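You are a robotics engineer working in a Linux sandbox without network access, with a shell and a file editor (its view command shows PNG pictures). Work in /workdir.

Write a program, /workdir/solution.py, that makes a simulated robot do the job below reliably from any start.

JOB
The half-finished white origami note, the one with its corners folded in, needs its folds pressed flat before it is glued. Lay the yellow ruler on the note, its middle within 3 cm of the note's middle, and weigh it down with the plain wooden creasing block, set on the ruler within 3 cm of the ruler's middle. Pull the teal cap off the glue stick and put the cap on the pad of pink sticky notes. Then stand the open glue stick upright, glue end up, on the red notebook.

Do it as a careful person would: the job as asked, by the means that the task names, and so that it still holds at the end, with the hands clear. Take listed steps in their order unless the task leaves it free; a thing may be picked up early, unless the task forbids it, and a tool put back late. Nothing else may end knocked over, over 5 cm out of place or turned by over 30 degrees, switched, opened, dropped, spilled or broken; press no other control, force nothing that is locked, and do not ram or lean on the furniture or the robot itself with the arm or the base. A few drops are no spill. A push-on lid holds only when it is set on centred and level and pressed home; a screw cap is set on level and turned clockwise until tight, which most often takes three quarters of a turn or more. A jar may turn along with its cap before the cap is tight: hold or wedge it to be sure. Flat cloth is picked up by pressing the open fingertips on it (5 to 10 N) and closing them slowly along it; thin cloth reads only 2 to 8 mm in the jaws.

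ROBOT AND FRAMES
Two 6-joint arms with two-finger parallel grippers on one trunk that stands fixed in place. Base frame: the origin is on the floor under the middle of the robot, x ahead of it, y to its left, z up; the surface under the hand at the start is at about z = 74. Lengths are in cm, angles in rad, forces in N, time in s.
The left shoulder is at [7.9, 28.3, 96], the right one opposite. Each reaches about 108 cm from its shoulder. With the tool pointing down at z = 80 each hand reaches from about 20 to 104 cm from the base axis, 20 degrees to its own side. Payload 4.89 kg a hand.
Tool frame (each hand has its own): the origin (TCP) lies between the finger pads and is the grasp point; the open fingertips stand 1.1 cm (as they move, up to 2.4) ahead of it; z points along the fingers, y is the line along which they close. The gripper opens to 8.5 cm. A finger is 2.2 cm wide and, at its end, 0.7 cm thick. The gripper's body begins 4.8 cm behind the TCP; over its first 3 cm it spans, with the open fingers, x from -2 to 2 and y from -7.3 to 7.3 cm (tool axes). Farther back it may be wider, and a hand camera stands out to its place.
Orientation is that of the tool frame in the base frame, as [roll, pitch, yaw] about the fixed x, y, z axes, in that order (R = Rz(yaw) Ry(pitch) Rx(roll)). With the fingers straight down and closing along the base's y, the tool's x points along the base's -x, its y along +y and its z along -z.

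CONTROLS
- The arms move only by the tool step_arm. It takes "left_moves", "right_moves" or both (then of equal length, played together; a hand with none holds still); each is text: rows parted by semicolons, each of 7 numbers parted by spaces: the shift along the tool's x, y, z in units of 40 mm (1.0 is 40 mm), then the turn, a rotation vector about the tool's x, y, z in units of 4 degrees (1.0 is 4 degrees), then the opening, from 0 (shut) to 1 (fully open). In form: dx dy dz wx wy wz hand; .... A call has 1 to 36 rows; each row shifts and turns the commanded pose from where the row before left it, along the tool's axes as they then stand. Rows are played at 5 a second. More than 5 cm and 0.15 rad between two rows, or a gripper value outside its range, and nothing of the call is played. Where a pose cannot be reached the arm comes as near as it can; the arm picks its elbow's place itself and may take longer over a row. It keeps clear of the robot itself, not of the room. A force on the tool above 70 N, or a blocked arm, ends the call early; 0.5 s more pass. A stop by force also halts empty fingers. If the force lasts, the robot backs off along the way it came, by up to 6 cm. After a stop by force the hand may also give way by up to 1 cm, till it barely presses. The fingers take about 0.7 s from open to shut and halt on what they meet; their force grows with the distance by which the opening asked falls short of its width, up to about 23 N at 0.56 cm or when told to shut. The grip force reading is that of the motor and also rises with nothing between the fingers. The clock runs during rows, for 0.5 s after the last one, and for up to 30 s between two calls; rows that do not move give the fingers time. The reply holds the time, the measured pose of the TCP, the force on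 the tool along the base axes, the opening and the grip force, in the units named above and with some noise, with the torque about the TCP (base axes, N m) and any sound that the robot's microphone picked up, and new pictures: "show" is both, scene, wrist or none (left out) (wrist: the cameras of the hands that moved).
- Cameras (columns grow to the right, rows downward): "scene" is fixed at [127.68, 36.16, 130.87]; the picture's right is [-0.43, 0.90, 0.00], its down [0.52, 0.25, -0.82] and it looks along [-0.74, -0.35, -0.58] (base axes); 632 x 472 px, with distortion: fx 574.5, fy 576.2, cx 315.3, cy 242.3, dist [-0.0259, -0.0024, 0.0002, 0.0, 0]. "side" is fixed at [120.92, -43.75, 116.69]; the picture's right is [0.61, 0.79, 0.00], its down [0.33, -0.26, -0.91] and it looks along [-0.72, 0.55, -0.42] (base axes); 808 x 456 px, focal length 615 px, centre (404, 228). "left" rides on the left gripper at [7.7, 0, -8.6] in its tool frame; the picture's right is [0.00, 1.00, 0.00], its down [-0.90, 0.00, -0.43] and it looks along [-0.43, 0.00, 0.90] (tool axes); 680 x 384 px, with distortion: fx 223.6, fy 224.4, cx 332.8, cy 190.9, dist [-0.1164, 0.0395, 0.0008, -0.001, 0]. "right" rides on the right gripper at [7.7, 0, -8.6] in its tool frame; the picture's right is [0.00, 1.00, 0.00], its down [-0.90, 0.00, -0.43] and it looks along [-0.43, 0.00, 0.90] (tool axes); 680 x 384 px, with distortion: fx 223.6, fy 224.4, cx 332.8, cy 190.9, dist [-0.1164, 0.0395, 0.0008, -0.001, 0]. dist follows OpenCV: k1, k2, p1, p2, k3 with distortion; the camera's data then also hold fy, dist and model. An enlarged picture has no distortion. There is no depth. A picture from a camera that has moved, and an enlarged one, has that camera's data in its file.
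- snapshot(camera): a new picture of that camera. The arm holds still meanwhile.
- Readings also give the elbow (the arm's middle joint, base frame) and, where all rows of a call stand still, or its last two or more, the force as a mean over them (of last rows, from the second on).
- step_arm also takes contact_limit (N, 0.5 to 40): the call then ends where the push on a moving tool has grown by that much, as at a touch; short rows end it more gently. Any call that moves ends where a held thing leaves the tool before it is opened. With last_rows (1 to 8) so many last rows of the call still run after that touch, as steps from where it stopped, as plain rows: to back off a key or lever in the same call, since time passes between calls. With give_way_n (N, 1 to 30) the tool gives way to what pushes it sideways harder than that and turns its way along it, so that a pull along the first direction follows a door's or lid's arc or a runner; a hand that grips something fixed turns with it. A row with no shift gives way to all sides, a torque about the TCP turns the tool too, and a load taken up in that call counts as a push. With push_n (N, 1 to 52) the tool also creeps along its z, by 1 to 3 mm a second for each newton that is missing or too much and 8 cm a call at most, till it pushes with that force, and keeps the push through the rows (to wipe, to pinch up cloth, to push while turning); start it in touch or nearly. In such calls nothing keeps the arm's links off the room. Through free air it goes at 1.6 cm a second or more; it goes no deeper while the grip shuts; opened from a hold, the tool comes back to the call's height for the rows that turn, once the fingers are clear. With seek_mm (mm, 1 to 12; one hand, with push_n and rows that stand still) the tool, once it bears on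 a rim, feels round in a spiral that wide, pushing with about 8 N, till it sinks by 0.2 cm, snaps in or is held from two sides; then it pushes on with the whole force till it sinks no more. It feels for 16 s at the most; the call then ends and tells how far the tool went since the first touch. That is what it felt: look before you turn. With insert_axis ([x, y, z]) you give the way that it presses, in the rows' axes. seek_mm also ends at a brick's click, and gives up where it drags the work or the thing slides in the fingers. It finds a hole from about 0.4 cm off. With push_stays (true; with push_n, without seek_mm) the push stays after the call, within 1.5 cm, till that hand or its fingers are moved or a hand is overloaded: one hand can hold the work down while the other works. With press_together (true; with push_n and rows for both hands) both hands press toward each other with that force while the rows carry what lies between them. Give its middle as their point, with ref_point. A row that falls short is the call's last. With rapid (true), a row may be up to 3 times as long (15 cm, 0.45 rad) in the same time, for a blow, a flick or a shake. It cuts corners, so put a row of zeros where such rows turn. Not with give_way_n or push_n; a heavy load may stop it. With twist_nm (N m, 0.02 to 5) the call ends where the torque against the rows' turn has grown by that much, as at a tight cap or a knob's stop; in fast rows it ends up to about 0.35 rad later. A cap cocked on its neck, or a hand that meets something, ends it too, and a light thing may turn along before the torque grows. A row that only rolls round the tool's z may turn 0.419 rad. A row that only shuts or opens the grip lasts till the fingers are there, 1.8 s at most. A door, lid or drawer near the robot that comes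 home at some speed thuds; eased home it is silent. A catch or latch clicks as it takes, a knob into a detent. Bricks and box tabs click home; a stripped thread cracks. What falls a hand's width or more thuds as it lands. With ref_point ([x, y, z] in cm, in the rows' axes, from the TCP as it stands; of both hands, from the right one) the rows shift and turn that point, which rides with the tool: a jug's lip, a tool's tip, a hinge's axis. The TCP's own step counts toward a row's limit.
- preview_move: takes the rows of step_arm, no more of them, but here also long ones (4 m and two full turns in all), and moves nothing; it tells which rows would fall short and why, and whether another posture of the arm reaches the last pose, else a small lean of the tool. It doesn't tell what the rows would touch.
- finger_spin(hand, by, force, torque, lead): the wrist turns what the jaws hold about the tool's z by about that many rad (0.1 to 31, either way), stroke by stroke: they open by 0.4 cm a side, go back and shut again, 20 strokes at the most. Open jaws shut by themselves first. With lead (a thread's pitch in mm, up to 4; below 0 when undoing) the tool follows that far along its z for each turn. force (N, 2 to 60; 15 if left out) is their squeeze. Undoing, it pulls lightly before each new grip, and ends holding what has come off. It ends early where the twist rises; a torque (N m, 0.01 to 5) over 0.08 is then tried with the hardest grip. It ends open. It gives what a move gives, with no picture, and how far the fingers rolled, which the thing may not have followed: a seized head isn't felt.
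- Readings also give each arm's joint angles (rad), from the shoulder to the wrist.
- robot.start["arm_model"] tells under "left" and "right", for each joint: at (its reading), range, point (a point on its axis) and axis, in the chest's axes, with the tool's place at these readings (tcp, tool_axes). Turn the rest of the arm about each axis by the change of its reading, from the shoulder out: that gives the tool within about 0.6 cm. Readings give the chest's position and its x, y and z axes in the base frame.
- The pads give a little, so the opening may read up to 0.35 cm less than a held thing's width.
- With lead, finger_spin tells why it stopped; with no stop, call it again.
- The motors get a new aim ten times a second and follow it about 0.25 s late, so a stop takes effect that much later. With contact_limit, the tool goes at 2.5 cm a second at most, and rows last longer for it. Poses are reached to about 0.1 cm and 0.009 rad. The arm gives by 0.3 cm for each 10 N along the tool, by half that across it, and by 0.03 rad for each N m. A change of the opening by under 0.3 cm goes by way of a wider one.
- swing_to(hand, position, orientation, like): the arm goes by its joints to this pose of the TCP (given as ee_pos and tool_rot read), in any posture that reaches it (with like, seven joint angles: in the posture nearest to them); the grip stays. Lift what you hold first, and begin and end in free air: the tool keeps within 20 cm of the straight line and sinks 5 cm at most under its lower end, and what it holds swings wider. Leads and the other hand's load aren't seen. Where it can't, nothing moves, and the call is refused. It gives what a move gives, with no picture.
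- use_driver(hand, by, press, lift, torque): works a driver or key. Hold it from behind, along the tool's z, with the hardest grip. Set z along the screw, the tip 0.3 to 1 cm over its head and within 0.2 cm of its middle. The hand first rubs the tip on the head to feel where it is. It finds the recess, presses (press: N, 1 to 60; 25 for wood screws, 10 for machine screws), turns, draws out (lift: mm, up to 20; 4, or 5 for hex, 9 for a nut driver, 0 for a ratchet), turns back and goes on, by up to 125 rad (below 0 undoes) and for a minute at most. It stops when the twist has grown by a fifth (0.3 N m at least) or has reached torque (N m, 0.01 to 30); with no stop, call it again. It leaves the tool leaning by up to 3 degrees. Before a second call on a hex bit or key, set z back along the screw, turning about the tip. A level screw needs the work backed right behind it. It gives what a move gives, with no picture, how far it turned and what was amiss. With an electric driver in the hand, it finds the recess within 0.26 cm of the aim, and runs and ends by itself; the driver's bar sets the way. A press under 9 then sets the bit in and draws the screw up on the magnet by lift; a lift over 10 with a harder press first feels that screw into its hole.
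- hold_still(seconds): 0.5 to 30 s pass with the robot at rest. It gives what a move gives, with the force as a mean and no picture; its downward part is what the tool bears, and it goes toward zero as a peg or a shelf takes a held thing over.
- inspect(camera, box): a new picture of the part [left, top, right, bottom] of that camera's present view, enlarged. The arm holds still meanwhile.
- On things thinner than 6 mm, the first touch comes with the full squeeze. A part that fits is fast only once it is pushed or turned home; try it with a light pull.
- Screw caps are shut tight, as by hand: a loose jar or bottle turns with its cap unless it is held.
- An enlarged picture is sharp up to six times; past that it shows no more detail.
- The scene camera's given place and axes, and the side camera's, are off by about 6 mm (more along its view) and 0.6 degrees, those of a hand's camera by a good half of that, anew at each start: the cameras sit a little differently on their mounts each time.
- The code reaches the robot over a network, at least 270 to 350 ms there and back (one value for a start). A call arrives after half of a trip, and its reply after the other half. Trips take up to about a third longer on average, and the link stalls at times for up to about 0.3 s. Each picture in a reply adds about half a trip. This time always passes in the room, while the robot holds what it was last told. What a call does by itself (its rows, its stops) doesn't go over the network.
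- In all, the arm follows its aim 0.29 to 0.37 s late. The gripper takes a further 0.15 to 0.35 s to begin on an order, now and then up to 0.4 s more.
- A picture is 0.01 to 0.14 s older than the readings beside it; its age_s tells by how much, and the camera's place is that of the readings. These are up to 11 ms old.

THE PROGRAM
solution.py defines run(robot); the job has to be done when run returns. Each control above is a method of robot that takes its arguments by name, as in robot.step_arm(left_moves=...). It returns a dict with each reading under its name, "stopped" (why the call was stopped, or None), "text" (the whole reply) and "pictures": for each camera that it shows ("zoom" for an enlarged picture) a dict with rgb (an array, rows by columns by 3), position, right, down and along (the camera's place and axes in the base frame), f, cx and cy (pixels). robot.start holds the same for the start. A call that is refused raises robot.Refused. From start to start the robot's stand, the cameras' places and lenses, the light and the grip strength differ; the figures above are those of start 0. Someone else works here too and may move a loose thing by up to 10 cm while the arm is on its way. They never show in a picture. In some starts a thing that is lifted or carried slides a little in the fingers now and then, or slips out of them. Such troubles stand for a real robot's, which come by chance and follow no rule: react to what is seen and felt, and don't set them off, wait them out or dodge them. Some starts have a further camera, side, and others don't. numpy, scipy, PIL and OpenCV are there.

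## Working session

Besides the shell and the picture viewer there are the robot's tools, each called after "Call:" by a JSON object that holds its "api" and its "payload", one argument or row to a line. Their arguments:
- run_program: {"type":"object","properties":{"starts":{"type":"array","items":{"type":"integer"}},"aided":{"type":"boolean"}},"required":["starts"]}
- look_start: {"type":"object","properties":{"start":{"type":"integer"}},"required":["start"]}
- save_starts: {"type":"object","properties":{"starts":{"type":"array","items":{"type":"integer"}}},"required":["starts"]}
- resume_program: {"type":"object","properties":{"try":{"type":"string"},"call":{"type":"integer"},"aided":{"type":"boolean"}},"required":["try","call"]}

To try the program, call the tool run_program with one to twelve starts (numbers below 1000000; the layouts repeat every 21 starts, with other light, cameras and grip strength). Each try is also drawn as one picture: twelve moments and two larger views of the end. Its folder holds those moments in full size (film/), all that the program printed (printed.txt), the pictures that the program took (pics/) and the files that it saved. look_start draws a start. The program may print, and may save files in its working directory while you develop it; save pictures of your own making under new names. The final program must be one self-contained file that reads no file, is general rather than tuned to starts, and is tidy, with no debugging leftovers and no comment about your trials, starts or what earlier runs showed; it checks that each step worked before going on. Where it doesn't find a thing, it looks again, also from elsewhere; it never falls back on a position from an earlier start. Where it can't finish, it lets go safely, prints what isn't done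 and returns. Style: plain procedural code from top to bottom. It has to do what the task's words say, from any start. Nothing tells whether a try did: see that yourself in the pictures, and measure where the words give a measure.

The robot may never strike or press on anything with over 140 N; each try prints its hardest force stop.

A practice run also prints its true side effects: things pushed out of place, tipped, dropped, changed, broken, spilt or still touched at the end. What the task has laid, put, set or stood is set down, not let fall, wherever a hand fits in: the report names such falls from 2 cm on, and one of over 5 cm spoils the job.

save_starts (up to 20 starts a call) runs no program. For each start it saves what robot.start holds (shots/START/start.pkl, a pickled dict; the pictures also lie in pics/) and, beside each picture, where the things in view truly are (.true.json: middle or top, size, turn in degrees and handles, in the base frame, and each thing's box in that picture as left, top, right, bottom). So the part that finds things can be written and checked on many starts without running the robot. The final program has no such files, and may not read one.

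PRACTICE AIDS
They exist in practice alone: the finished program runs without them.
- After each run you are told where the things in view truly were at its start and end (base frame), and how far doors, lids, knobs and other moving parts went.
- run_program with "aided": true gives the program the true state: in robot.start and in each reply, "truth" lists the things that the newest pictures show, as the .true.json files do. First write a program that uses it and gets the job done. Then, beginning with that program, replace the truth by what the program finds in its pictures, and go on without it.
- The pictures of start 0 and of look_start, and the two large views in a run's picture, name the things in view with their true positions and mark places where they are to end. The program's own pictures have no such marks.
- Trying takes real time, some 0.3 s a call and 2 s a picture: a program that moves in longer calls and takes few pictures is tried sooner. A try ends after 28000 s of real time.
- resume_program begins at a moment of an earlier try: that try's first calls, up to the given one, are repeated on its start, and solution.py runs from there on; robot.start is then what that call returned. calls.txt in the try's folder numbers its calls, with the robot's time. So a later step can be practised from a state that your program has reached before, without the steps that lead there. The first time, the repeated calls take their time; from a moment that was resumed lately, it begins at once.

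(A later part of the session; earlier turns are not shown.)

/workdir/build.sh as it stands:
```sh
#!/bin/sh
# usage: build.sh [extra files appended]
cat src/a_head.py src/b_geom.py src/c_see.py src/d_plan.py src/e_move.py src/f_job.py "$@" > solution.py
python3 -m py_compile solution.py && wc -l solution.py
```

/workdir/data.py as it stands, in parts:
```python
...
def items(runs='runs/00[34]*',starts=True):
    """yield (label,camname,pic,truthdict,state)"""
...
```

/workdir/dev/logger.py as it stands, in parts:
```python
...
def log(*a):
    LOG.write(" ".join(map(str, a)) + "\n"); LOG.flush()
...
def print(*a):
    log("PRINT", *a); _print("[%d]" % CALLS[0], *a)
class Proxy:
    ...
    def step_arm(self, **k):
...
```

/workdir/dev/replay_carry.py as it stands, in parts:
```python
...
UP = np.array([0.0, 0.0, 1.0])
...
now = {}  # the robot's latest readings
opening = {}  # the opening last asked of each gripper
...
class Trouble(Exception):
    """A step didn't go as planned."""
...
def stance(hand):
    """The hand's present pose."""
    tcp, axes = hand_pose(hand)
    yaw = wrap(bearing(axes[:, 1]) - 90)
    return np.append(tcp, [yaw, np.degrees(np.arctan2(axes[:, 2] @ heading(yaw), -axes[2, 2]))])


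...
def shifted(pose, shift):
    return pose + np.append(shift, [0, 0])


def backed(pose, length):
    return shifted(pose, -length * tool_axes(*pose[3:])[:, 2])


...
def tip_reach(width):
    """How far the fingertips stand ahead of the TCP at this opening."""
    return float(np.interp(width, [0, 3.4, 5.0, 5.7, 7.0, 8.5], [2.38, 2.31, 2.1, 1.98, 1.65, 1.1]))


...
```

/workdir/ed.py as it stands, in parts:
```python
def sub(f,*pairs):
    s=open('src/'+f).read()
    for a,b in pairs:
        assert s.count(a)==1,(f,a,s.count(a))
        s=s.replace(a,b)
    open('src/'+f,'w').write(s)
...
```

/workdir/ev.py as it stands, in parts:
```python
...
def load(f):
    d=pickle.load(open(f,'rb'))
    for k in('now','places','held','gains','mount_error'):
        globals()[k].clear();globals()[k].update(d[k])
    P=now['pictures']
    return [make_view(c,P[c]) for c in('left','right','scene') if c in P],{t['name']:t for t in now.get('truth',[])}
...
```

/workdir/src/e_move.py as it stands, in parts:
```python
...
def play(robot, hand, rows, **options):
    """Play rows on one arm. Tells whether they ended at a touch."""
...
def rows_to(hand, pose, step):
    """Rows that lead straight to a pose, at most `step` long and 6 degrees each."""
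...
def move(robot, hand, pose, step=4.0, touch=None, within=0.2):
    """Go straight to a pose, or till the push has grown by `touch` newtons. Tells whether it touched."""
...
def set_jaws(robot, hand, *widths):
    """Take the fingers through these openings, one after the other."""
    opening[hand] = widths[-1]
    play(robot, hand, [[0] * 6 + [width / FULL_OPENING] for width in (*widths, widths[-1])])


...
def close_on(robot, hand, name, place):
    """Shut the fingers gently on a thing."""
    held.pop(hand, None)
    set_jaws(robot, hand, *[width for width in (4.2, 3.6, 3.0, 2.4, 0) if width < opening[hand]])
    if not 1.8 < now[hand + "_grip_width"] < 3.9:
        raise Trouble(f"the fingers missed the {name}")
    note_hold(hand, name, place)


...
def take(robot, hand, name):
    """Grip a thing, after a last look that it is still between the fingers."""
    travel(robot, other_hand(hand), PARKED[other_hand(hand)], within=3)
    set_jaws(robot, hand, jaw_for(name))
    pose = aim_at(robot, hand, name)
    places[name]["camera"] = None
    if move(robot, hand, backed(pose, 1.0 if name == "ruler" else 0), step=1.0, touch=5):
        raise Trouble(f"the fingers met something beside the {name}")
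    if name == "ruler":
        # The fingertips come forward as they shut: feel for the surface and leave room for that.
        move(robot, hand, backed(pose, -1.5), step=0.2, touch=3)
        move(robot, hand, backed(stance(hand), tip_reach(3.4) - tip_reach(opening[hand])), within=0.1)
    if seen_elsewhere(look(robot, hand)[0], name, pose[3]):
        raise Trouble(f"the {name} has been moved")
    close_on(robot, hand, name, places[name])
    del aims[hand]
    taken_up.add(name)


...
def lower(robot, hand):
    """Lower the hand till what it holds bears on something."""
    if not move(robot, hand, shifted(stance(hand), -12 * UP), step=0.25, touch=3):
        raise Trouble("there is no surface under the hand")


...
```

```bash
cd /workdir && grep -v "^DET.*\(note\|pad\|stick\|block\)" runs/026_start59/log.txt | cut -c1-190 | sed -n 14,135p
```

```text
DET 9 ruler near [65.59 18.4 ] z74.0 yaw 90  right s0.92 b1.27 TRUE [65.5 18.9 74.1] yaw -90.0 tilt 0 err 0.51 1.7s
  10 t53.2 R2 [65.56 18.45 85.22 90.33 -0.11] w5.64 F[0.3, 0.1, 0.6]   
  11 t54.3 R1 [65.56 18.44 85.23 90.22 -0.11] w5.64 F[0.1, -0.1, -0.2] both  
DET 11 ruler near [65.56 18.5 ] z74.0 yaw 90  right s0.91 b1.29 TRUE [65.5 18.9 74.1] yaw -90.0 tilt 0 err 0.40 2.6s
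  12 t61.6 R8 [65.68 18.54 77.25 90.22 -0.11] w5.58 F[0.1, -1.0, 0.0]  5 
  13 t64.2 R13 [65.76 18.62 76.19 90.22 -0.11] w5.64 F[0.4, -1.4, 1.9]  3 stopped in row 9 (right hand): the force on the tool changed by as muc
  14 t65.3 R1 [65.69 18.55 76.42 90.22 -0.11] w5.64 F[0.6, -0.3, 0.4]   
  15 t66.5 R1 [65.76 18.63 76.52 90.22 -0.11] w5.64 F[-0.1, 0.8, -0.9]   
  16 t67.7 R1 [65.76 18.64 76.63 90.22 -0.11] w5.64 F[0.0, 0.4, -0.1] both  
PRINT Trouble: the ruler has been moved
CALL let_go
CALL release left
CALL release right
  17 t72.2 R8 [65.74 18.47 85.61 90.33 -0.11] w5.64 F[0.4, 0.6, -0.2]   
CALL survey
  18 t73.8 R3 [65.92 18.41 94.85 90.33 -0.11] w8.53 F[-0.1, 0.0, 0.1]   
  19 t77.9 R16 [ 79.83 -12.   101.92   0.09   0.11] w8.53 F[0.9, 0.6, -0.7]   
  20 t81.4 L8 [ 73.88  25.91 102.05   0.03  -0.  ] w8.50 F[0.2, -0.6, -0.5]   
  21 t83.4 L1 [ 73.9   25.77 102.04   0.03  -0.  ] w8.50 F[-0.2, 0.2, 0.7] R1 [ 79.82 -11.94 101.88   0.21   0.11] w8.53 F[-0.3, -0.2, 0.0] both  
DET 21 ruler near [66.64 26.76] z74.0 yaw 90  left s0.90 b1.96 TRUE [66.9 27.  74.1] yaw -90.0 tilt 0 err 0.36 2.4s
CALL take right ruler
  22 t102.2 L8 [ 60.11  52.46 101.86  -0.03   0.17] w8.50 F[-0.1, -1.1, 0.2]   
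  23 t104.1 R2 [ 79.81 -11.94 101.89   0.32   0.11] w5.59 F[0.1, -0.3, -0.8]   
  24 t108.1 R16 [68.12 22.02 95.74 79.1   0.11] w5.62 F[0.3, -0.7, 0.6]    right hand out of reach, approached as far as the arm can: row 15 (row 15: joint 3 at its end (1 is at the shoulder
  25 t109.2 R2 [67.69 22.68 95.49 80.88  0.4 ] w5.62 F[0.5, -0.2, -0.1]    right hand out of reach, approached as far as the arm can: row 1 (row 1: joint 3 at its end (1 is at the shoulder);
  26 t110.4 R2 [67.54 22.95 95.43 81.91  0.52] w5.62 F[-0.2, -0.5, -0.1]    right hand out of reach, approached as far as the arm can: row 1 (row 1: joint 3 at its end (1 is at the shoulder)
  27 t111.5 R2 [67.36 23.23 95.39 82.48  0.63] w5.59 F[-0.4, 0.0, -0.2]    right hand out of reach, approached as far as the arm can: row 1 (row 1: joint 3 at its end (1 is at the shoulder);
  28 t112.7 R2 [66.95 24.25 93.78 85.11  0.57] w5.62 F[-0.1, 0.1, -0.3]    right hand out of reach, approached as far as the arm can: row 1 (row 1: joint 3 at its end (1 is at the shoulder);
  29 t113.8 R1 [66.85 24.58 93.4  86.09  0.8 ] w5.58 F[0.1, -0.2, -0.5]    right hand out of reach, approached as far as the arm can: row 1 (row 1: joint 3 at its end (1 is at the shoulder);
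  30 t115.0 R1 [66.55 25.14 92.72 87.69  0.52] w5.63 F[0.2, 0.4, -0.3]    right hand out of reach, approached as far as the arm can: row 1 (row 1: joint 3 at its end (1 is at the shoulder); 
  31 t116.1 R1 [66.48 25.32 92.39 87.69  0.57] w5.63 F[0.1, -1.0, 0.0]    right hand out of reach, approached as far as the arm can: row 1 (row 1: joint 3 at its end (1 is at the shoulder); 
  32 t117.3 R1 [66.48 25.31 92.4  87.69  0.57] w5.63 F[-0.1, 0.0, 0.1] both  
DET 32 ruler near [66.99 26.78] z74.0 yaw 90  right s0.89 b1.24 TRUE [66.9 27.  74.1] yaw -90.0 tilt 0 err 0.24 2.7s
  33 t122.0 R2 [66.86 26.47 86.61 89.81  0.63] w5.58 F[-0.5, 0.2, 0.0]    right hand out of reach, approached as far as the arm can: row 2 (row 2: joint 3 at its end (1 is at the shoulder); 
  34 t123.3 R1 [66.85 26.62 85.22 90.33  0.29] w5.67 F[-0.7, 0.2, 0.6]   
  35 t124.5 R1 [66.85 26.63 85.19 90.33  0.29] w5.67 F[-0.2, 0.0, 1.2] both  
DET 35 ruler near [66.96 26.62] z74.0 yaw 90  right s0.93 b1.27 TRUE [66.9 27.  74.1] yaw -90.0 tilt 0 err 0.39 1.7s
  36 t131.0 R8 [67.07 26.94 77.23 90.27 -0.29] w5.59 F[-1.1, 0.1, -0.2]  5 
  37 t132.2 R1 [66.97 26.6  77.3  90.28 -0.29] w5.59 F[0.7, -0.8, -0.2]  5 
  38 t135.0 R13 [66.96 26.5  75.99 90.28 -0.17] w5.64 F[-0.3, 0.3, 0.4]  3 stopped in row 10 (right hand): the force on the tool changed by as mu
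  39 t136.2 R1 [66.95 26.51 76.18 90.28 -0.17] w5.64 F[0.1, -0.1, 0.6]   
  40 t137.4 R1 [67.02 26.48 76.29 90.28  0.11] w5.64 F[-0.6, 0.2, -0.2]   
  41 t138.5 R1 [67.02 26.48 76.3  90.28  0.11] w5.64 F[1.5, 0.2, 0.0] both  
  42 t143.1 R6 [67.03 26.48 76.33 90.28  0.11] w3.42 F[-0.8, -0.9, 1.6]   
CALL carry right (np.float64(1.7735320552489384), array([ 81.68, -22.41,  76.53, 120.87,   0.  ]))
  43 t145.6 R5 [66.94 26.44 79.44 90.28  0.11] w3.42 F[0.1, 0.7, -0.7]   
  44 t153.2 R35 [ 80.4  -19.01  79.89 118.12  -0.  ] w0.03 F[0.2, 0.2, -0.5]   stopped in row 35 (right hand): the held thing left the tool; the comm
PRINT Trouble: the ruler slipped from the fingers
CALL let_go
CALL release left
  45 t154.8 R3 [ 80.41 -18.99  79.86 118.12  -0.  ] w0.03 F[-0.5, 0.3, -0.3]   
CALL release right
  46 t157.4 R8 [ 80.2  -19.12  88.76 118.01  -0.  ] w0.03 F[0.1, 0.2, -0.9]   
CALL survey
  47 t158.7 R2 [ 80.25 -19.3   95.03 118.01  -0.11] w8.02 F[0.5, 0.1, 0.0]   
  48 t163.7 R20 [ 80.19 -11.69 102.09   0.21  -0.29] w8.52 F[-0.3, 0.0, -0.4]   
  49 t167.1 L8 [ 74.18  25.96 101.58  -0.02  -0.  ] w8.50 F[0.2, -0.2, -0.2]   
  50 t169.1 L1 [ 74.18  25.79 101.58  -0.02  -0.  ] w8.50 F[-0.3, -0.2, 0.1] R1 [ 80.17 -11.67 102.12   0.32  -0.29] w8.52 F[-0.1, 0.9, 0.7] both  
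DET 50 ruler near [ 79.64 -17.37] z74.2 yaw 118  left s0.86 b1.41 TRUE [ 79.7 -17.4  74.2] yaw -62.0 tilt 0 err 0.07 2.1s
CALL take right ruler
  51 t186.5 L8 [ 59.57  52.42 102.4   -0.02   0.11] w8.50 F[-0.2, 0.8, 0.0]   
  52 t188.4 R2 [ 80.16 -11.73 102.12   0.26  -0.34] w5.63 F[0.3, 0.3, 0.3]   
  53 t191.8 R11 [ 79.61 -17.41  95.02 -61.8    0.11] w5.63 F[0.2, 0.0, 0.9]   
  54 t193.0 R1 [ 79.86 -17.28  91.44 -61.57   0.06] w5.63 F[0.6, 0.9, 0.8]   
  55 t194.1 R1 [ 79.85 -17.3   91.42 -61.57   0.06] w5.63 F[-0.7, 0.7, 0.5] both  
DET 55 ruler near [ 79.65 -17.36] z74.2 yaw 118  right s0.72 b0.92 TRUE [ 79.7 -17.4  74.2] yaw -62.0 tilt 0 err 0.07 1.9s
  56 t198.1 R2 [ 79.4  -17.33  85.38 -62.14   0.11] w5.63 F[-0.1, -0.4, 0.6]   
  57 t199.2 R1 [ 79.39 -17.33  85.38 -62.14   0.11] w5.63 F[0.5, 0.0, 0.2] both  
DET 57 ruler near [ 79.35 -16.71] z74.2 yaw 118  right s0.71 b0.94 TRUE [ 79.7 -17.4  74.2] yaw -62.0 tilt 0 err 0.78 2.3s
  58 t203.3 R1 [ 79.47 -16.7   85.46 -62.09  -0.11] w5.63 F[0.8, 0.3, 0.3]   
  59 t207.5 R8 [ 79.3  -16.77  77.7  -61.57   0.11] w5.63 F[1.0, -0.6, 0.2]  5 
  60 t208.7 R1 [ 79.35 -16.69  77.5  -62.14   0.11] w5.63 F[0.3, 0.0, 0.5]  5 
  61 t211.6 R13 [ 79.43 -16.74  76.08 -62.14   0.11] w5.63 F[-0.1, -0.1, 0.1]  3 stopped in row 10 (right hand): the force on the tool changed by as mu
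  62 t212.8 R1 [ 79.42 -16.76  76.24 -62.09  -0.11] w5.63 F[-0.3, -0.5, -1.0]   
  63 t213.9 R1 [ 79.44 -16.74  76.49 -62.09   0.11] w5.63 F[0.5, -0.3, 0.0]   
  64 t215.1 R1 [ 79.44 -16.74  76.48 -62.09   0.11] w5.63 F[-0.5, 0.0, -0.6] both  
  65 t220.4 R6 [ 79.69 -16.61  78.33 -62.09  -0.11] w0.20 F[-0.5, -0.8, 12.1]   stopped in row 5 (right hand): the force on the tool passed its limit 
PRINT Trouble: the right arm was stopped: stopped in row 5 (right hand): the force on the tool passed its limit at 70 N (the readings are from after the stop); the commanded pose is now the 
CALL let_go
CALL release left
  66 t221.9 R3 [ 79.67 -16.65  78.42 -62.09  -0.11] w0.14 F[-1.9, -0.1, 10.1]   
CALL release right
  67 t224.5 R8 [ 79.58 -16.65  86.91 -62.08   0.23] w0.09 F[-0.1, -0.1, -0.4]   
CALL survey
  68 t226.0 R3 [ 79.53 -16.48  95.23 -62.03  -0.11] w8.52 F[0.8, -0.4, -0.3]   
  69 t229.2 R11 [ 80.01 -12.16 101.76  -0.03   0.11] w8.52 F[0.4, -0.4, -0.2]   
  70 t232.6 L8 [ 74.01  26.12 101.56  -0.02  -0.  ] w8.50 F[-0.3, 0.9, 0.4]   
  71 t234.6 L1 [ 74.05  25.97 101.54  -0.02  -0.  ] w8.50 F[0.1, 0.5, -0.5] R1 [ 80.   -12.17 101.74  -0.21   0.11] w8.52 F[1.0, -0.1, -0.3] both  
DET 71 ruler near [77.23 -1.87] z76.1 yaw -2  right s0.47 b0.27 TRUE [ 80.7  -8.2 100. ] yaw 0.0 tilt 58 err 7.22 3.1s
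CALL take right ruler
  72 t252.8 L8 [ 60.2   52.   102.52  -0.02  -0.  ] w8.50 F[-0.6, -0.6, 0.0]   
  73 t254.7 R2 [ 80.   -12.16 101.73  -0.21   0.11] w5.63 F[0.7, -0.7, 0.0]   
  74 t256.5 R4 [73.56 -1.73 95.16 -1.64  7.39] w5.63 F[-1.3, 0.0, 0.5]   
  75 t257.6 R1 [73.51 -1.9  93.11 -1.53  7.39] w5.63 F[-0.4, 0.1, -0.5]   
  76 t258.8 R1 [73.48 -1.87 93.09 -1.53  7.39] w5.63 F[-0.4, 0.4, -1.0] both  
DET 76 ruler near [77.35  2.72] z75.8 yaw 179  right s0.44 b0.24 TRUE [74.5  0.6 90.6] yaw -2.0 tilt 58 err 3.55 2.3s
  77 t263.1 R2 [73.84  2.84 92.6  -1.17  6.19] w5.63 F[0.3, 0.4, -0.2]   
  78 t264.2 R1 [73.86  2.81 92.58 -1.17  6.3 ] w5.63 F[0.0, 0.1, 0.3] both  
DET 78 ruler near [77.38  7.6 ] z74.0 yaw -0  right s0.41 b0.21 TRUE [74.9  5.3 90.1] yaw -1.0 tilt 58 err 3.38 2.5s
  79 t268.7 R2 [74.15  7.89 91.36 -0.49  0.23] w5.63 F[0.5, -0.3, -0.5]   
  80 t269.8 R1 [74.14  7.83 91.33 -0.49  0.23] w5.63 F[0.4, 0.6, -0.4] both  
DET 80 ruler near [77.41 12.43] z75.2 yaw -0  right s0.42 b0.22 TRUE [74.9 10.3 88.8] yaw -1.0 tilt 57 err 3.29 1.4s
  81 t273.3 R2 [73.45 12.18 92.32 -0.49  3.5 ] w5.63 F[-0.2, -1.0, -0.7]   
  82 t274.4 R1 [73.46 12.17 92.33 -0.49  3.61] w5.63 F[0.5, 0.4, 0.6] both  
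DET 82 ruler near [77.39 16.92] z75.2 yaw 0  right s0.41 b0.21 TRUE [74.3 14.6 89.8] yaw 0.0 tilt 57 err 3.86 2.0s
  83 t278.4 R2 [73.38 16.81 92.31  0.53  3.9 ] w5.63 F[-0.7, 0.2, 0.1]   
  84 t279.6 R1 [73.38 16.82 92.27  0.54  3.9 ] w5.63 F[0.9, -0.3, -1.0] both  
DET 84 ruler near [77.28 21.53] z75.1 yaw 1  right s0.42 b0.22 TRUE [74.2 19.3 89.8] yaw 1.0 tilt 57 err 3.81 1.4s
  85 t283.1 R2 [72.81 20.72 92.12  1.02  4.18] w5.63 F[0.2, -0.5, -0.6]    right hand out of reach, approached as far as the arm can: row 2 (row 2: joint 3 at its end (1 is at the shoulder);
  86 t284.2 R1 [72.86 20.76 92.16  1.03  4.3 ] w5.63 F[0.0, 0.5, -1.4]    right hand out of reach, approached as far as the arm can: row 1 (row 1: joint 3 at its end (1 is at the shoulder); 
  87 t285.4 R1 [72.81 20.86 92.09  1.04  4.41] w5.63 F[0.3, -0.7, -0.6]    right hand out of reach, approached as far as the arm can: row 1 (row 1: joint 3 at its end (1 is at the shoulder);
  88 t286.5 R1 [72.76 21.   92.08  1.52  4.7 ] w5.63 F[0.0, -0.3, -0.4]    right hand out of reach, approached as far as the arm can: row 1 (row 1: joint 3 at its end (1 is at the shoulder);
  89 t287.7 R1 [72.77 21.   92.08  1.52  4.7 ] w5.63 F[-0.1, 0.3, -0.4] both  
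DET 89 ruler near [96.06 53.21] z74.0 yaw 8  right s0.47 b0.27 TRUE [73.6 23.4 89.6] yaw 2.0 tilt 56 err 37.32 1.5s
PRINT Trouble: the ruler is out of reach
CALL let_go
CALL release left
CALL release right
CALL survey
  90 t294.7 R9 [ 79.99 -12.12 101.66  -0.21   0.  ] w8.51 F[1.0, 0.4, 0.0]   
  91 t298.1 L8 [ 73.69  25.51 101.75  -0.02  -0.  ] w8.50 F[0.8, 0.8, -0.3]   
  92 t299.3 L1 [ 73.69  25.52 101.75  -0.02  -0.  ] w8.50 F[0.2, 0.8, 0.0] R1 [ 79.99 -12.09 101.65  -0.21   0.  ] w8.51 F[0.2, -0.3, -0.6] both  
```

View /workdir/runs/026_start59/film.png

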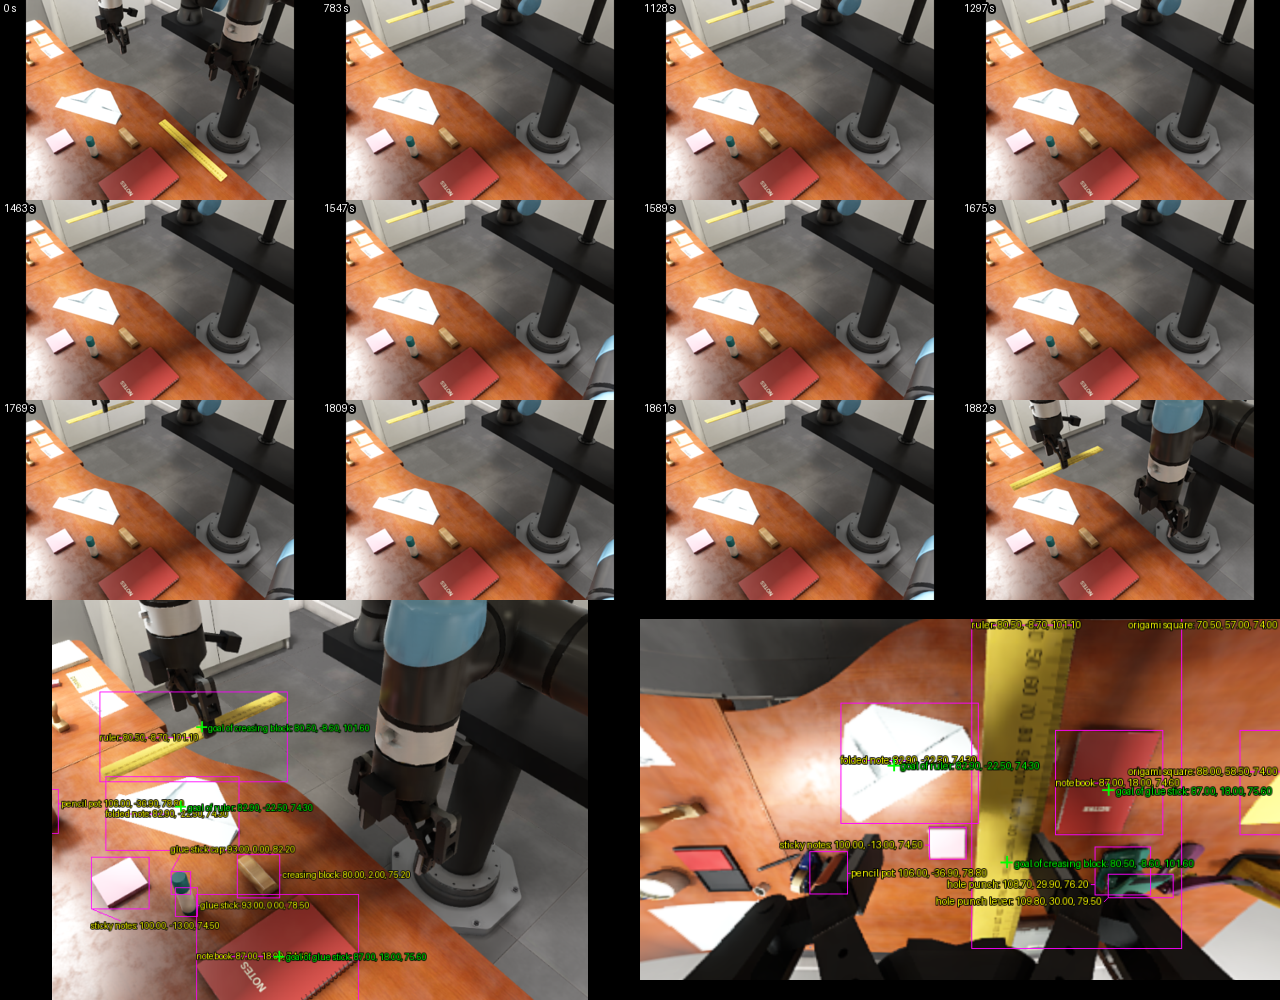

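```bash
cd /workdir && sed -n 60,70p runs/026_start59/calls.txt | cut -c1-200; grep -n "def tip_reach" -A8 src/b_geom.py; grep -n "def gripper_parts" -A16 src/b_geom.py
cat > dev/exp1.py <<'EOF'


# ---- experiment
def run(robot):
    np.set_printoptions(precision=2, suppress=True)
    now.update(robot.start)
    opening.update(left=8.5, right=5.6)
    def tell(r):
        t = [t for t in r.get("truth", []) if t["name"] == "ruler"]
        print(r["right_ee_pos"], r["right_grip_width"], r["right_force"], r["right_grasp_force"], (r["stopped"] or "")[:40], t and {k: v for k, v in t[0].items() if k in ("centre", "yaw", "tilt", "size")})
    tell(robot.start)
    for w in (4.2, 3.6, 3.0, 2.4):
        r = robot.step_arm(right_moves="; ".join([f"0 0 0 0 0 0 {w/8.5:.4f}"] * 2), show="both")
        tell(r)
EOF
./build.sh dev/exp1.py
```

```text
60 208.7 s step_arm
61 211.6 s step_arm
62 212.8 s step_arm
63 213.9 s step_arm
64 215.1 s step_arm
65 220.4 s step_arm
66 221.9 s step_arm
67 224.5 s step_arm
68 226.0 s step_arm
69 229.2 s step_arm
70 232.6 s step_arm
76:def tip_reach(width):
77-    """How far the fingertips stand ahead of the TCP at this opening."""
78-    return float(np.interp(width, [0, 3.4, 5.0, 5.7, 7.0, 8.5], [2.38, 2.31, 2.1, 1.98, 1.65, 1.1]))
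79-
80-
81-def gripper_parts(width):
82-    """Convex pieces of the fingers and the palm, in tool axes."""
83-    half, tip = width / 2, tip_reach(width)
84-    pad = corners((-1.1, 1.1), (half, half + 1.3), (tip, tip - 3.8))
81:def gripper_parts(width):
82-    """Convex pieces of the fingers and the palm, in tool axes."""
83-    half, tip = width / 2, tip_reach(width)
84-    pad = corners((-1.1, 1.1), (half, half + 1.3), (tip, tip - 3.8))
85-    links = np.vstack([corners((-1.7, 1.7), (half - 0.2, half + 3.3), (tip - 4.0, tip - 5.0)),
86-                       corners((-1.9, 1.9), (0.7, 7.0), (-7.6,))])
87-    palm = corners((-1.3, 1.3), (-3, 3), (-5.4, -8))
88-    return [pad, pad * [1, -1, 1], links, links * [1, -1, 1], palm]
89-
90-
91-def wrist_parts():
92-    """Convex pieces of the hand's camera, its plug and the gripper's body, in tool axes."""
93-    return [corners((6.6, 9.8), (-1.4, 1.4), (-8.1, -11.3)), corners((-5.3, -3.1), (-1.3, 1.3), (-8.3, -12.1)),
94-            corners((-3.7, 3.7), (-3.7, 3.7), (-9.8, -20))]
95-
96-
97-def footprint(name, place):
1154 solution.py
```

Call:
{"api": "resume_program", "payload": {
  "try": "026_start59",
  "call": 64,
  "aided": true
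}}

```text
start 59: the program ran to its end; ended at 222 s after 4 calls; force stops 0; side effects: ruler is still touched; picture: runs/027_start59/film.png
truly, at the start (base frame, cm): ruler middle [65.5, 18.9, 74.1], turned -90.0 degrees; folded note middle [82.1, -22.0, 74.4]; creasing block middle [80.0, 2.0, 75.2], turned -90.0 degrees; glue stick middle [93.0, 0.0, 78.5], turned -90.0 degrees; notebook middle [87.0, 18.0, 74.6], turned -90.0 degrees; glue stick cap middle [93.0, 0.0, 82.2], turned -90.0 degrees; sticky notes middle [100.0, -13.0, 74.5], turned -90.0 degrees
truly, at the end (base frame, cm): ruler middle [80.2, -18.0, 74.2], turned -61.0 degrees; folded note middle [82.2, -22.1, 74.1]; creasing block middle [80.0, 2.0, 75.2], turned -90.0 degrees; glue stick middle [93.0, 0.0, 78.5], turned -90.0 degrees; notebook middle [87.0, 18.0, 74.6], turned -90.0 degrees; sticky notes middle [100.0, -13.0, 74.5], turned -90.0 degrees; glue stick cap middle [93.0, 0.0, 82.2], turned -90.0 degrees; origami square middle [70.5, 57.0, 74.0]; pencil pot middle [106.0, -36.9, 78.8], turned -90.0 degrees; pencil middle [107.9, -36.1, 82.7], turned -89.0 degrees; colored pencil middle [107.9, -37.7, 82.7], turned -91.0 degrees; origami square middle [88.0, 58.5, 74.0]; tape roll middle [107.8, -46.0, 78.3], turned -20.0 degrees; tape dispenser middle [108.2, -46.2, 76.8], turned -20.0 degrees
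truly, parts that move: hole punch lever turns from 0 (shut) to 27 (open) degrees: -0 at the start, -0 to -0 on the way, -0 at the end
[79.32, -16.38, 76.49] 5.65 [0.2, -0.1, 0.1] 0.0  {'centre': [80.0, -17.5, 74.2], 'size': [31.2, 3.4, 0.3], 'yaw': -54.0, 'tilt': 0}
[79.32, -16.38, 76.49] 4.26 [-0.5, 0.4, -0.3] 0.0  {'centre': [80.0, -17.5, 74.2], 'size': [31.2, 3.4, 0.3], 'yaw': -54.0, 'tilt': 0}
[79.32, -16.38, 76.49] 3.66 [-1.3, 0.9, -0.2] 0.1  {'centre': [80.1, -18.1, 74.2], 'size': [31.2, 3.4, 0.3], 'yaw': -61.0, 'tilt': 180}
[79.32, -16.38, 76.5] 3.39 [0.6, 0.2, -0.7] 10.9  {'centre': [80.2, -18.0, 74.2], 'size': [31.2, 3.4, 0.3], 'yaw': -61.0, 'tilt': 180}
[79.32, -16.38, 76.51] 3.39 [-0.2, -0.4, 0.3] 24.3  {'centre': [80.2, -18.0, 74.2], 'size': [31.2, 3.4, 0.3], 'yaw': -61.0, 'tilt': 180}
```

```bash
cd /workdir && ls runs/027_start59/pics runs/026_start59/pics | head -60 | tr '\n' ' '; python3 - <<'EOF'
from PIL import Image
import glob
fs=sorted(glob.glob('runs/027_start59/pics/*right.png'))
print(fs)
ims=[Image.open(f).convert('RGB') for f in fs]
import pickle
a=pickle.load(open('runs/026_start59/look064.pkl','rb'))['now']['pictures']['right']['rgb']
b=pickle.load(open('runs/026_start59/look057.pkl','rb'))['now']['pictures']['right']['rgb']
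ims=[Image.fromarray(b),Image.fromarray(a)]+ims[-4:]
W=Image.new('RGB',(1360,384*3))
for i,im in enumerate(ims): W.paste(im,((i%2)*680,(i//2)*384))
W.save('v.png')
EOF
```

```text
runs/026_start59/pics: 000_left.json 000_left.png 000_right.json 000_right.png 000_scene.json 000_scene.png 000_side.json 000_side.png 003_left.json 003_left.png 003_right.json 003_right.png 003_scene.json 003_scene.png 004_left.json 004_left.png 004_right.json 004_right.png 004_scene.json 004_scene.png 011_right.json 011_right.png 011_scene.json 011_scene.png 013_right.json 013_right.png 013_scene.json 013_scene.png 019_right.json 019_right.png 019_scene.json 019_scene.png 026_left.json 026_left.png 026_right.json 026_right.png 026_scene.json 026_scene.png 040_right.json 040_right.png 040_scene.json 040_scene.png 043_right.json 043_right.png 043_scene.json 043_scene.png 050_right.json 050_right.png 050_scene.json 050_scene.png 061_left.json 061_left.png 061_right.json 061_right.png 061_scene.json 061_scene.png 067_right.json 067_right.png 067_scene.json ['runs/027_start59/pics/084_right.png', 'runs/027_start59/pics/085_right.png', 'runs/027_start59/pics/086_right.png', 'runs/027_start59/pics/087_right.png', 'runs/027_start59/pics/088_right.png']
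```

View /workdir/v.png

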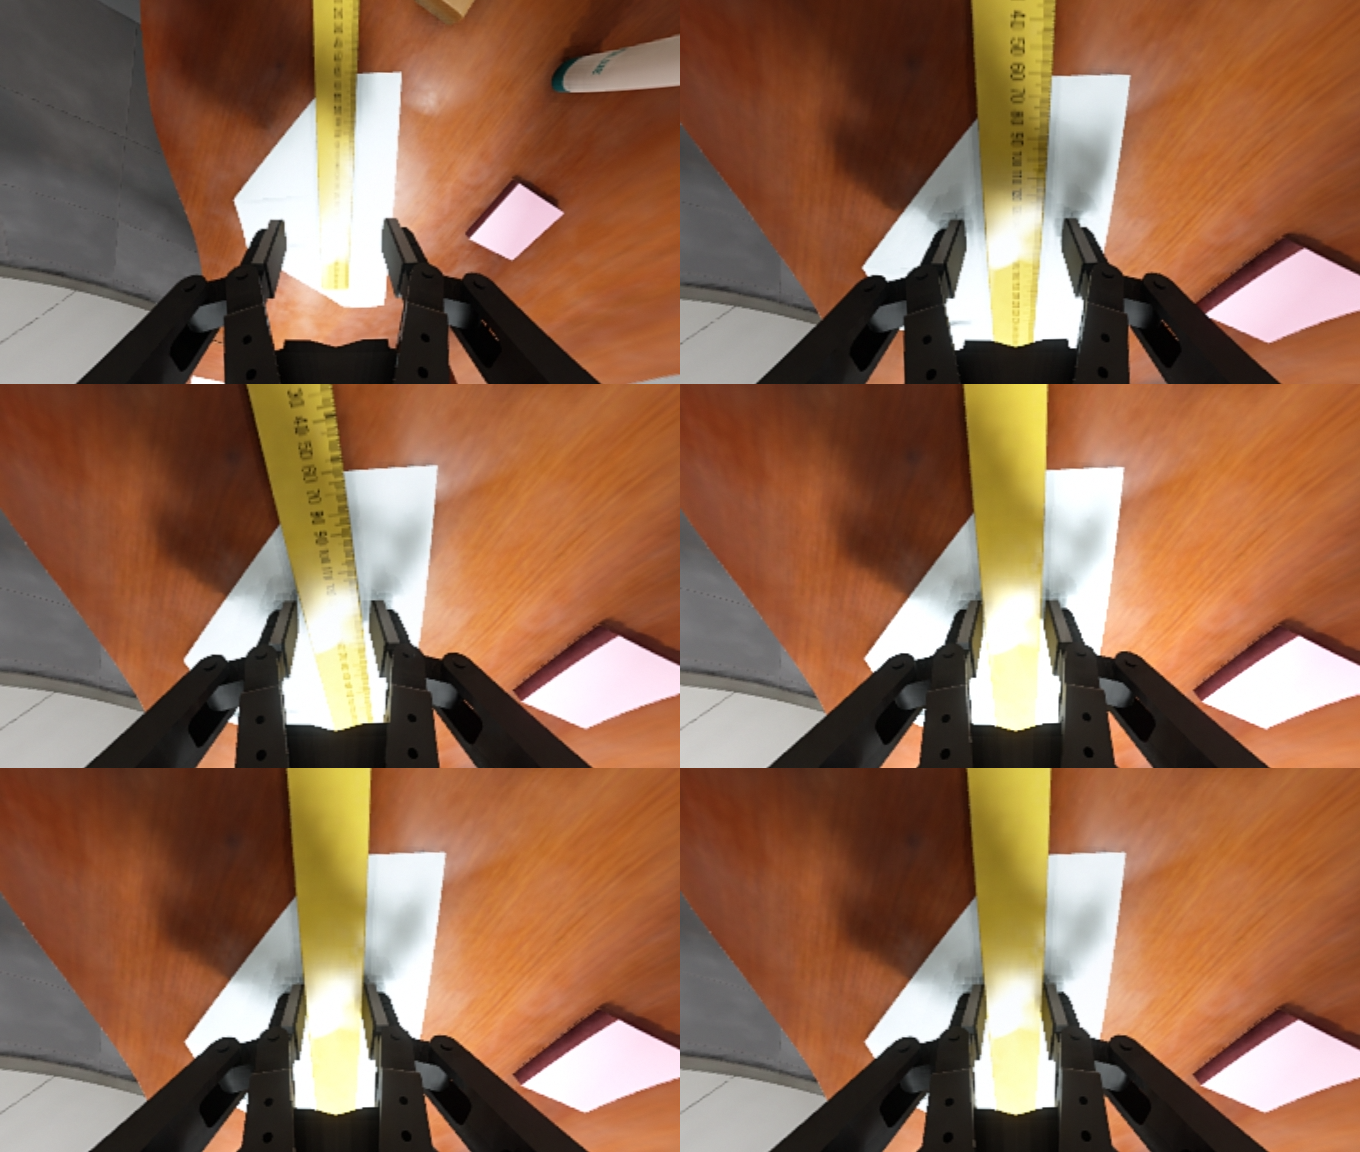

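```bash
cd /workdir && python3 - <<'EOF'
import glob,re
for f in sorted(glob.glob('runs/0[12]*/log.txt')):
    L=open(f).read().split('\n')
    for i,l in enumerate(L):
        if l.startswith('CALL take') and l.endswith('ruler'):
            touch=None; true=None
            for m in L[i+1:i+60]:
                if m.startswith('CALL') or m.startswith('PRINT'): break
                if m.startswith('DET') and 'ruler' in m and 'TRUE' in m: true=m.split('TRUE')[1][:40]
                g=re.match(r'\s+(\d+) t\S+ [LR](\d+) \[([^\]]*)\] w(\S+) F\[([^\]]*)\](.*)',m)
                if not g: continue
                p=[float(x) for x in g[3].split()]
                if ' 3 stopped' in g[6]: touch=(p[2],g[5].split(',')[2],g[2])
                elif touch and 'both' in g[6]: pre=p[2]
                elif touch and float(g[4])<4:
                    print(f[5:-8],'xy %.0f %.0f touch %.2f F%s pre %.2f d %.2f close %.2f w%s Fz%s'%(p[0],p[1],touch[0],touch[1],pre,pre-touch[0],p[2],g[4],g[5].split(',')[2]),g[6][:30].strip()); break
EOF
```

```text
010_start1008 xy 61 19 touch 75.98 F 0.0 pre 76.29 d 0.31 close 76.35 w3.42 Fz 3.8 
010_start1008 xy 72 -24 touch 76.07 F 1.3 pre 76.38 d 0.31 close 76.43 w3.39 Fz 0.3 
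010_start1009 xy 66 19 touch 75.97 F 0.7 pre 76.26 d 0.29 close 76.32 w3.40 Fz 1.3 
010_start1101 xy 61 18 touch 75.98 F 0.1 pre 76.29 d 0.31 close 76.34 w3.41 Fz 2.9 
010_start1201 xy 65 18 touch 75.98 F 1.2 pre 76.26 d 0.28 close 76.32 w3.38 Fz 3.7 
011_start1009 xy 66 19 touch 76.00 F 0.4 pre 76.28 d 0.28 close 76.34 w3.39 Fz 0.6 
011_start1009 xy 68 12 touch 75.97 F 0.2 pre 76.27 d 0.30 close 76.34 w3.41 Fz 3.0 
011_start1101 xy 61 18 touch 75.98 F 1.3 pre 76.28 d 0.30 close 76.33 w3.40 Fz 3.8 
011_start1201 xy 65 18 touch 75.96 F 0.7 pre 76.27 d 0.31 close 76.33 w3.39 Fz 5.2 
012_start1101 xy 61 18 touch 75.95 F 1.2 pre 76.26 d 0.31 close 76.35 w3.39 Fz 0.0 
012_start1401 xy 68 24 touch 75.99 F 0.5 pre 76.29 d 0.30 close 76.32 w3.41 Fz 3.4 
013_start1401 xy 65 19 touch 75.99 F 1.5 pre 76.29 d 0.30 close 76.36 w3.44 Fz -0.1 
013_start1501 xy 65 19 touch 76.00 F 0.4 pre 76.27 d 0.27 close 76.34 w3.41 Fz 2.5 
014_start20 xy 65 23 touch 75.98 F 1.8 pre 76.27 d 0.29 close 76.35 w3.38 Fz -0.1 
014_start21 xy 61 19 touch 75.95 F 0.4 pre 76.28 d 0.33 close 76.32 w3.40 Fz 2.5 
014_start22 xy 71 19 touch 75.98 F 0.7 pre 76.27 d 0.29 close 76.32 w3.42 Fz 3.0 
014_start23 xy 66 24 touch 75.97 F 1.4 pre 76.28 d 0.31 close 76.32 w3.39 Fz 2.7 
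014_start24 xy 61 18 touch 75.96 F 1.0 pre 76.28 d 0.32 close 76.34 w3.40 Fz 2.5 
014_start25 xy 66 19 touch 75.96 F 0.7 pre 76.25 d 0.29 close 76.31 w3.43 Fz 2.2 
014_start26 xy 65 23 touch 75.98 F 0.3 pre 76.28 d 0.30 close 76.34 w3.44 Fz 0.2 
014_start27 xy 60 19 touch 75.98 F 0.1 pre 76.22 d 0.24 close 76.34 w3.39 Fz 2.4 
014_start28 xy 65 19 touch 75.98 F 1.1 pre 76.26 d 0.28 close 76.32 w3.40 Fz 3.8 
014_start28 xy 85 -28 touch 76.08 F 0.4 pre 76.41 d 0.33 close 76.46 w3.39 Fz 0.3 
014_start29 xy 66 24 touch 75.97 F 0.4 pre 76.27 d 0.30 close 76.33 w3.41 Fz 2.4 
014_start30 xy 61 19 touch 75.97 F 1.4 pre 76.26 d 0.29 close 76.34 w3.39 Fz 1.9 
014_start31 xy 66 18 touch 75.99 F 0.5 pre 76.28 d 0.29 close 76.34 w3.42 Fz 1.2 
014_start31 xy 72 5 touch 76.01 F 0.1 pre 76.33 d 0.32 close 76.34 w3.40 Fz 0.4 
015_start30 xy 60 19 touch 75.99 F 0.0 pre 76.27 d 0.28 close 76.34 w3.42 Fz 0.2 
019_start47 xy 66 27 touch 75.98 F 1.4 pre 76.29 d 0.31 close 76.33 w3.37 Fz 1.5 
019_start48 xy 61 11 touch 75.98 F 0.9 pre 76.31 d 0.33 close 76.35 w3.41 Fz 2.5 
020_start48 xy 68 29 touch 75.97 F 1.7 pre 76.27 d 0.30 close 76.32 w3.39 Fz -0.7 
020_start48 xy 67 17 touch 75.99 F 0.9 pre 76.30 d 0.31 close 76.33 w3.41 Fz 0.0 
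026_start50 xy 66 24 touch 75.99 F 0.6 pre 76.25 d 0.26 close 76.31 w3.42 Fz 2.7 
026_start50 xy 80 -13 touch 76.10 F 0.7 pre 76.38 d 0.28 close 76.43 w3.41 Fz 0.8 
026_start52 xy 66 11 touch 75.99 F 1.1 pre 76.29 d 0.30 close 76.35 w3.40 Fz 0.4 
026_start52 xy 77 -13 touch 76.09 F 0.3 pre 76.38 d 0.29 close 76.44 w3.40 Fz 0.0 
026_start55 xy 66 19 touch 75.99 F 0.5 pre 76.29 d 0.30 close 76.34 w3.39 Fz 0.5 
026_start59 xy 67 26 touch 75.99 F 0.4 pre 76.30 d 0.31 close 76.33 w3.42 Fz 1.6 
026_start59 xy 80 -17 touch 76.08 F 0.1 pre 76.48 d 0.40 close 78.33 w0.20 Fz 12.1 stopped in row 5 (right han
```

```bash
cd /workdir && cat > dev/exp1.py <<'EOF'


# ---- experiment
def run(robot):
    now.update(robot.start)
    opening.update(left=8.5, right=5.6)
    o = 5.6 / 8.5
    for k in range(8):
        play(robot, "right", [[0, 0, 0.05, 0, 0, 0, o]] * 13, contact_limit=3)
        z0 = stance("right")[2]; out = ["touch %.2f F %.1f:" % (z0, now["right_force"][2])]
        still = [[0, 0, 0, 0, 0, 0, o]]
        play(robot, "right", [[0, 0, -0.07, 0, 0, 0, o]] + still * (3 if k % 2 else 0)); out.append("%.2f" % (stance("right")[2] - z0))
        for _ in range(2):
            play(robot, "right", still); out.append("%.2f" % (stance("right")[2] - z0))
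        miss = 0.28 - (stance("right")[2] - z0)
        play(robot, "right", [[0, 0, -miss / 4, 0, 0, 0, o]]); out.append("corr %.2f" % (stance("right")[2] - z0))
        play(robot, "right", still); out.append("%.2f" % (stance("right")[2] - z0))
        print(k % 2, *out)
        play(robot, "right", [[0, 0, -0.25, 0, 0, 0, o]])
EOF
./build.sh dev/exp1.py
```

```text
1159 solution.py
```

Call:
{"api": "resume_program", "payload": {
  "try": "026_start59",
  "call": 60,
  "aided": true
}}

```text
start 59: the program ran to its end; ended at 286 s after 56 calls; force stops 0; side effects: ruler was let fall 3 cm into its place; picture: runs/028_start59/film.png
truly, at the start (base frame, cm): ruler middle [65.5, 18.9, 74.1], turned -90.0 degrees; folded note middle [82.1, -22.0, 74.4]; creasing block middle [80.0, 2.0, 75.2], turned -90.0 degrees; glue stick middle [93.0, 0.0, 78.5], turned -90.0 degrees; notebook middle [87.0, 18.0, 74.6], turned -90.0 degrees; glue stick cap middle [93.0, 0.0, 82.2], turned -90.0 degrees; sticky notes middle [100.0, -13.0, 74.5], turned -90.0 degrees
truly, at the end (base frame, cm): ruler middle [80.0, -17.6, 74.2], turned -54.0 degrees; folded note middle [82.0, -22.2, 74.1]; creasing block middle [80.0, 2.0, 75.2], turned -90.0 degrees; glue stick middle [93.0, 0.0, 78.5], turned -90.0 degrees; notebook middle [87.0, 18.0, 74.6], turned -90.0 degrees; sticky notes middle [100.0, -13.0, 74.5], turned -90.0 degrees; glue stick cap middle [93.0, 0.0, 82.2], turned -90.0 degrees; origami square middle [70.5, 57.0, 74.0]; pencil pot middle [106.0, -36.9, 78.8], turned -90.0 degrees; pencil middle [107.9, -36.1, 82.7], turned -89.0 degrees; colored pencil middle [107.9, -37.7, 82.7], turned -91.0 degrees; origami square middle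 [88.0, 58.5, 74.0]; tape roll middle [107.8, -46.0, 78.3], turned -20.0 degrees; tape dispenser middle [108.2, -46.2, 76.8], turned -20.0 degrees
truly, parts that move: hole punch lever turns from 0 (shut) to 27 (open) degrees: -0 at the start, -0 to -0 on the way, -0 at the end
0 touch 76.08 F 1.1: 0.20 0.21 0.21 corr 0.31 0.31
1 touch 76.08 F 1.2: 0.32 0.32 0.32 corr 0.32 0.32
0 touch 76.07 F 0.3: 0.21 0.21 0.21 corr 0.31 0.31
1 touch 76.09 F 0.6: 0.31 0.31 0.31 corr 0.31 0.31
0 touch 76.06 F 1.3: 0.32 0.32 0.32 corr 0.33 0.33
1 touch 76.07 F 1.1: 0.23 0.23 0.23 corr 0.33 0.33
0 touch 76.11 F 0.6: 0.20 0.20 0.20 corr 0.30 0.30
1 touch 76.09 F 0.9: 0.33 0.33 0.33 corr 0.21 0.21
```

```bash
cd /workdir && cat > /tmp/e.py <<'EOF'
from ed import *
sub("src/e_move.py", '''    set_jaws(robot, hand, *[width for width in (4.2, 3.6, 3.0, 2.4, 0) if width < opening[hand]])
    if not 1.8 < now[hand + "_grip_width"] < 3.9:
        raise Trouble(f"the fingers missed the {name}")
''', '''    # Stop halfway to check, since a ruler that has tipped onto its edge would jam in shut fingers.
    for widths in ((4.2, 3.6, 3.0, 2.4), (0,)):
        set_jaws(robot, hand, *[width for width in widths if width < opening[hand]])
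        if not (3.0 if name == "ruler" else 1.8) < now[hand + "_grip_width"] < 3.9:
            raise Trouble(f"the fingers missed the {name}")
''')
sub("src/e_move.py", '''        # The fingertips come forward as they shut: feel for the surface and leave room for that.
        move(robot, hand, backed(pose, -1.5), step=0.2, touch=3)
        move(robot, hand, backed(stance(hand), tip_reach(3.4) - tip_reach(opening[hand])), within=0.1)
''', '''        # The fingertips come forward as they shut: feel for the surface and leave barely room for that.
        move(robot, hand, backed(pose, -1.5), step=0.2, touch=3)
        room = tip_reach(3.4) - tip_reach(opening[hand]) - 0.04
        play(robot, hand, rows_to(hand, backed(stance(hand), room), step=1.0))
''')
EOF
cat ed.py; PYTHONPATH=. python3 /tmp/e.py
cat > dev/exp1.py <<'EOF'


# ---- experiment
def run(robot):
    now.update(robot.start)
    opening.update(left=8.5, right=5.6)
    def tell(tag):
        r = robot.step_arm(right_moves=f"0 0 0 0 0 0 {opening['right']/8.5:.4f}", show="both")
        print(tag, r["right_ee_pos"], r["right_grip_width"], r["right_force"], [(t["name"], t["centre"], t.get("yaw"), t.get("tilt")) for t in r["truth"] if t["name"] in ("ruler", "folded note")])
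    for back in (0.1, 0.2, 0.1):
        o = 5.6 / 8.5
        play(robot, "right", [[0, 0, 0.05, 0, 0, 0, o]] * 30, contact_limit=3)
        z0 = stance("right")[2]
        play(robot, "right", [[0, 0, -back / 4, 0, 0, 0, o]])
        print("d %.2f" % (stance("right")[2] - z0))
        set_jaws(robot, "right", 4.2, 3.6, 3.0, 2.4)
        tell("half")
        set_jaws(robot, "right", 0)
        move(robot, "right", shifted(stance("right"), 3 * UP), step=0.7)
        tell("up")
        lower(robot, "right")
        set_jaws(robot, "right", 4.0)
        move(robot, "right", shifted(stance("right"), 2 * UP), step=0.7)
        set_jaws(robot, "right", 5.6)
        tell("down")
EOF
./build.sh dev/exp1.py
```

```text
def sub(f,*pairs):
    s=open('src/'+f).read()
    for a,b in pairs:
        assert s.count(a)==1,(f,a,s.count(a))
        s=s.replace(a,b)
    open('src/'+f,'w').write(s)
def between(f,a,b,new):
    s=open('src/'+f).read();i=s.index(a);j=s.index(b,i) if b else len(s)
    open('src/'+f,'w').write(s[:i]+new+s[j:])
1165 solution.pyTraceback (most recent call last):
  File "/tmp/e.py", line 2, in <module>
    sub("src/e_move.py", '''    set_jaws(robot, hand, *[width for width in (4.2, 3.6, 3.0, 2.4, 0) if width < opening[hand]])
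    ~~~^^^^^^^^^^^^^^^^^^^^^^^^^^^^^^^^^^^^^^^^^^^^^^^^^^^^^^^^^^^^^^^^^^^^^^^^^^^^^^^^^^^^^^^^^^^^^^^^^^^^^^^^^^^^^^^^^^^^^^
        if not 1.8 < now[hand + "_grip_width"] < 3.9:
        ^^^^^^^^^^^^^^^^^^^^^^^^^^^^^^^^^^^^^^^^^^^^^
    ...<5 lines>...
                raise Trouble(f"the fingers missed the {name}")
                ^^^^^^^^^^^^^^^^^^^^^^^^^^^^^^^^^^^^^^^^^^^^^^^
    ''')
    ^^^^
  File "/workdir/ed.py", line 2, in sub
    s=open('src/'+f).read()
      ~~~~^^^^^^^^^^
FileNotFoundError: [Errno 2] No such file or directory: 'src/src/e_move.py'
```

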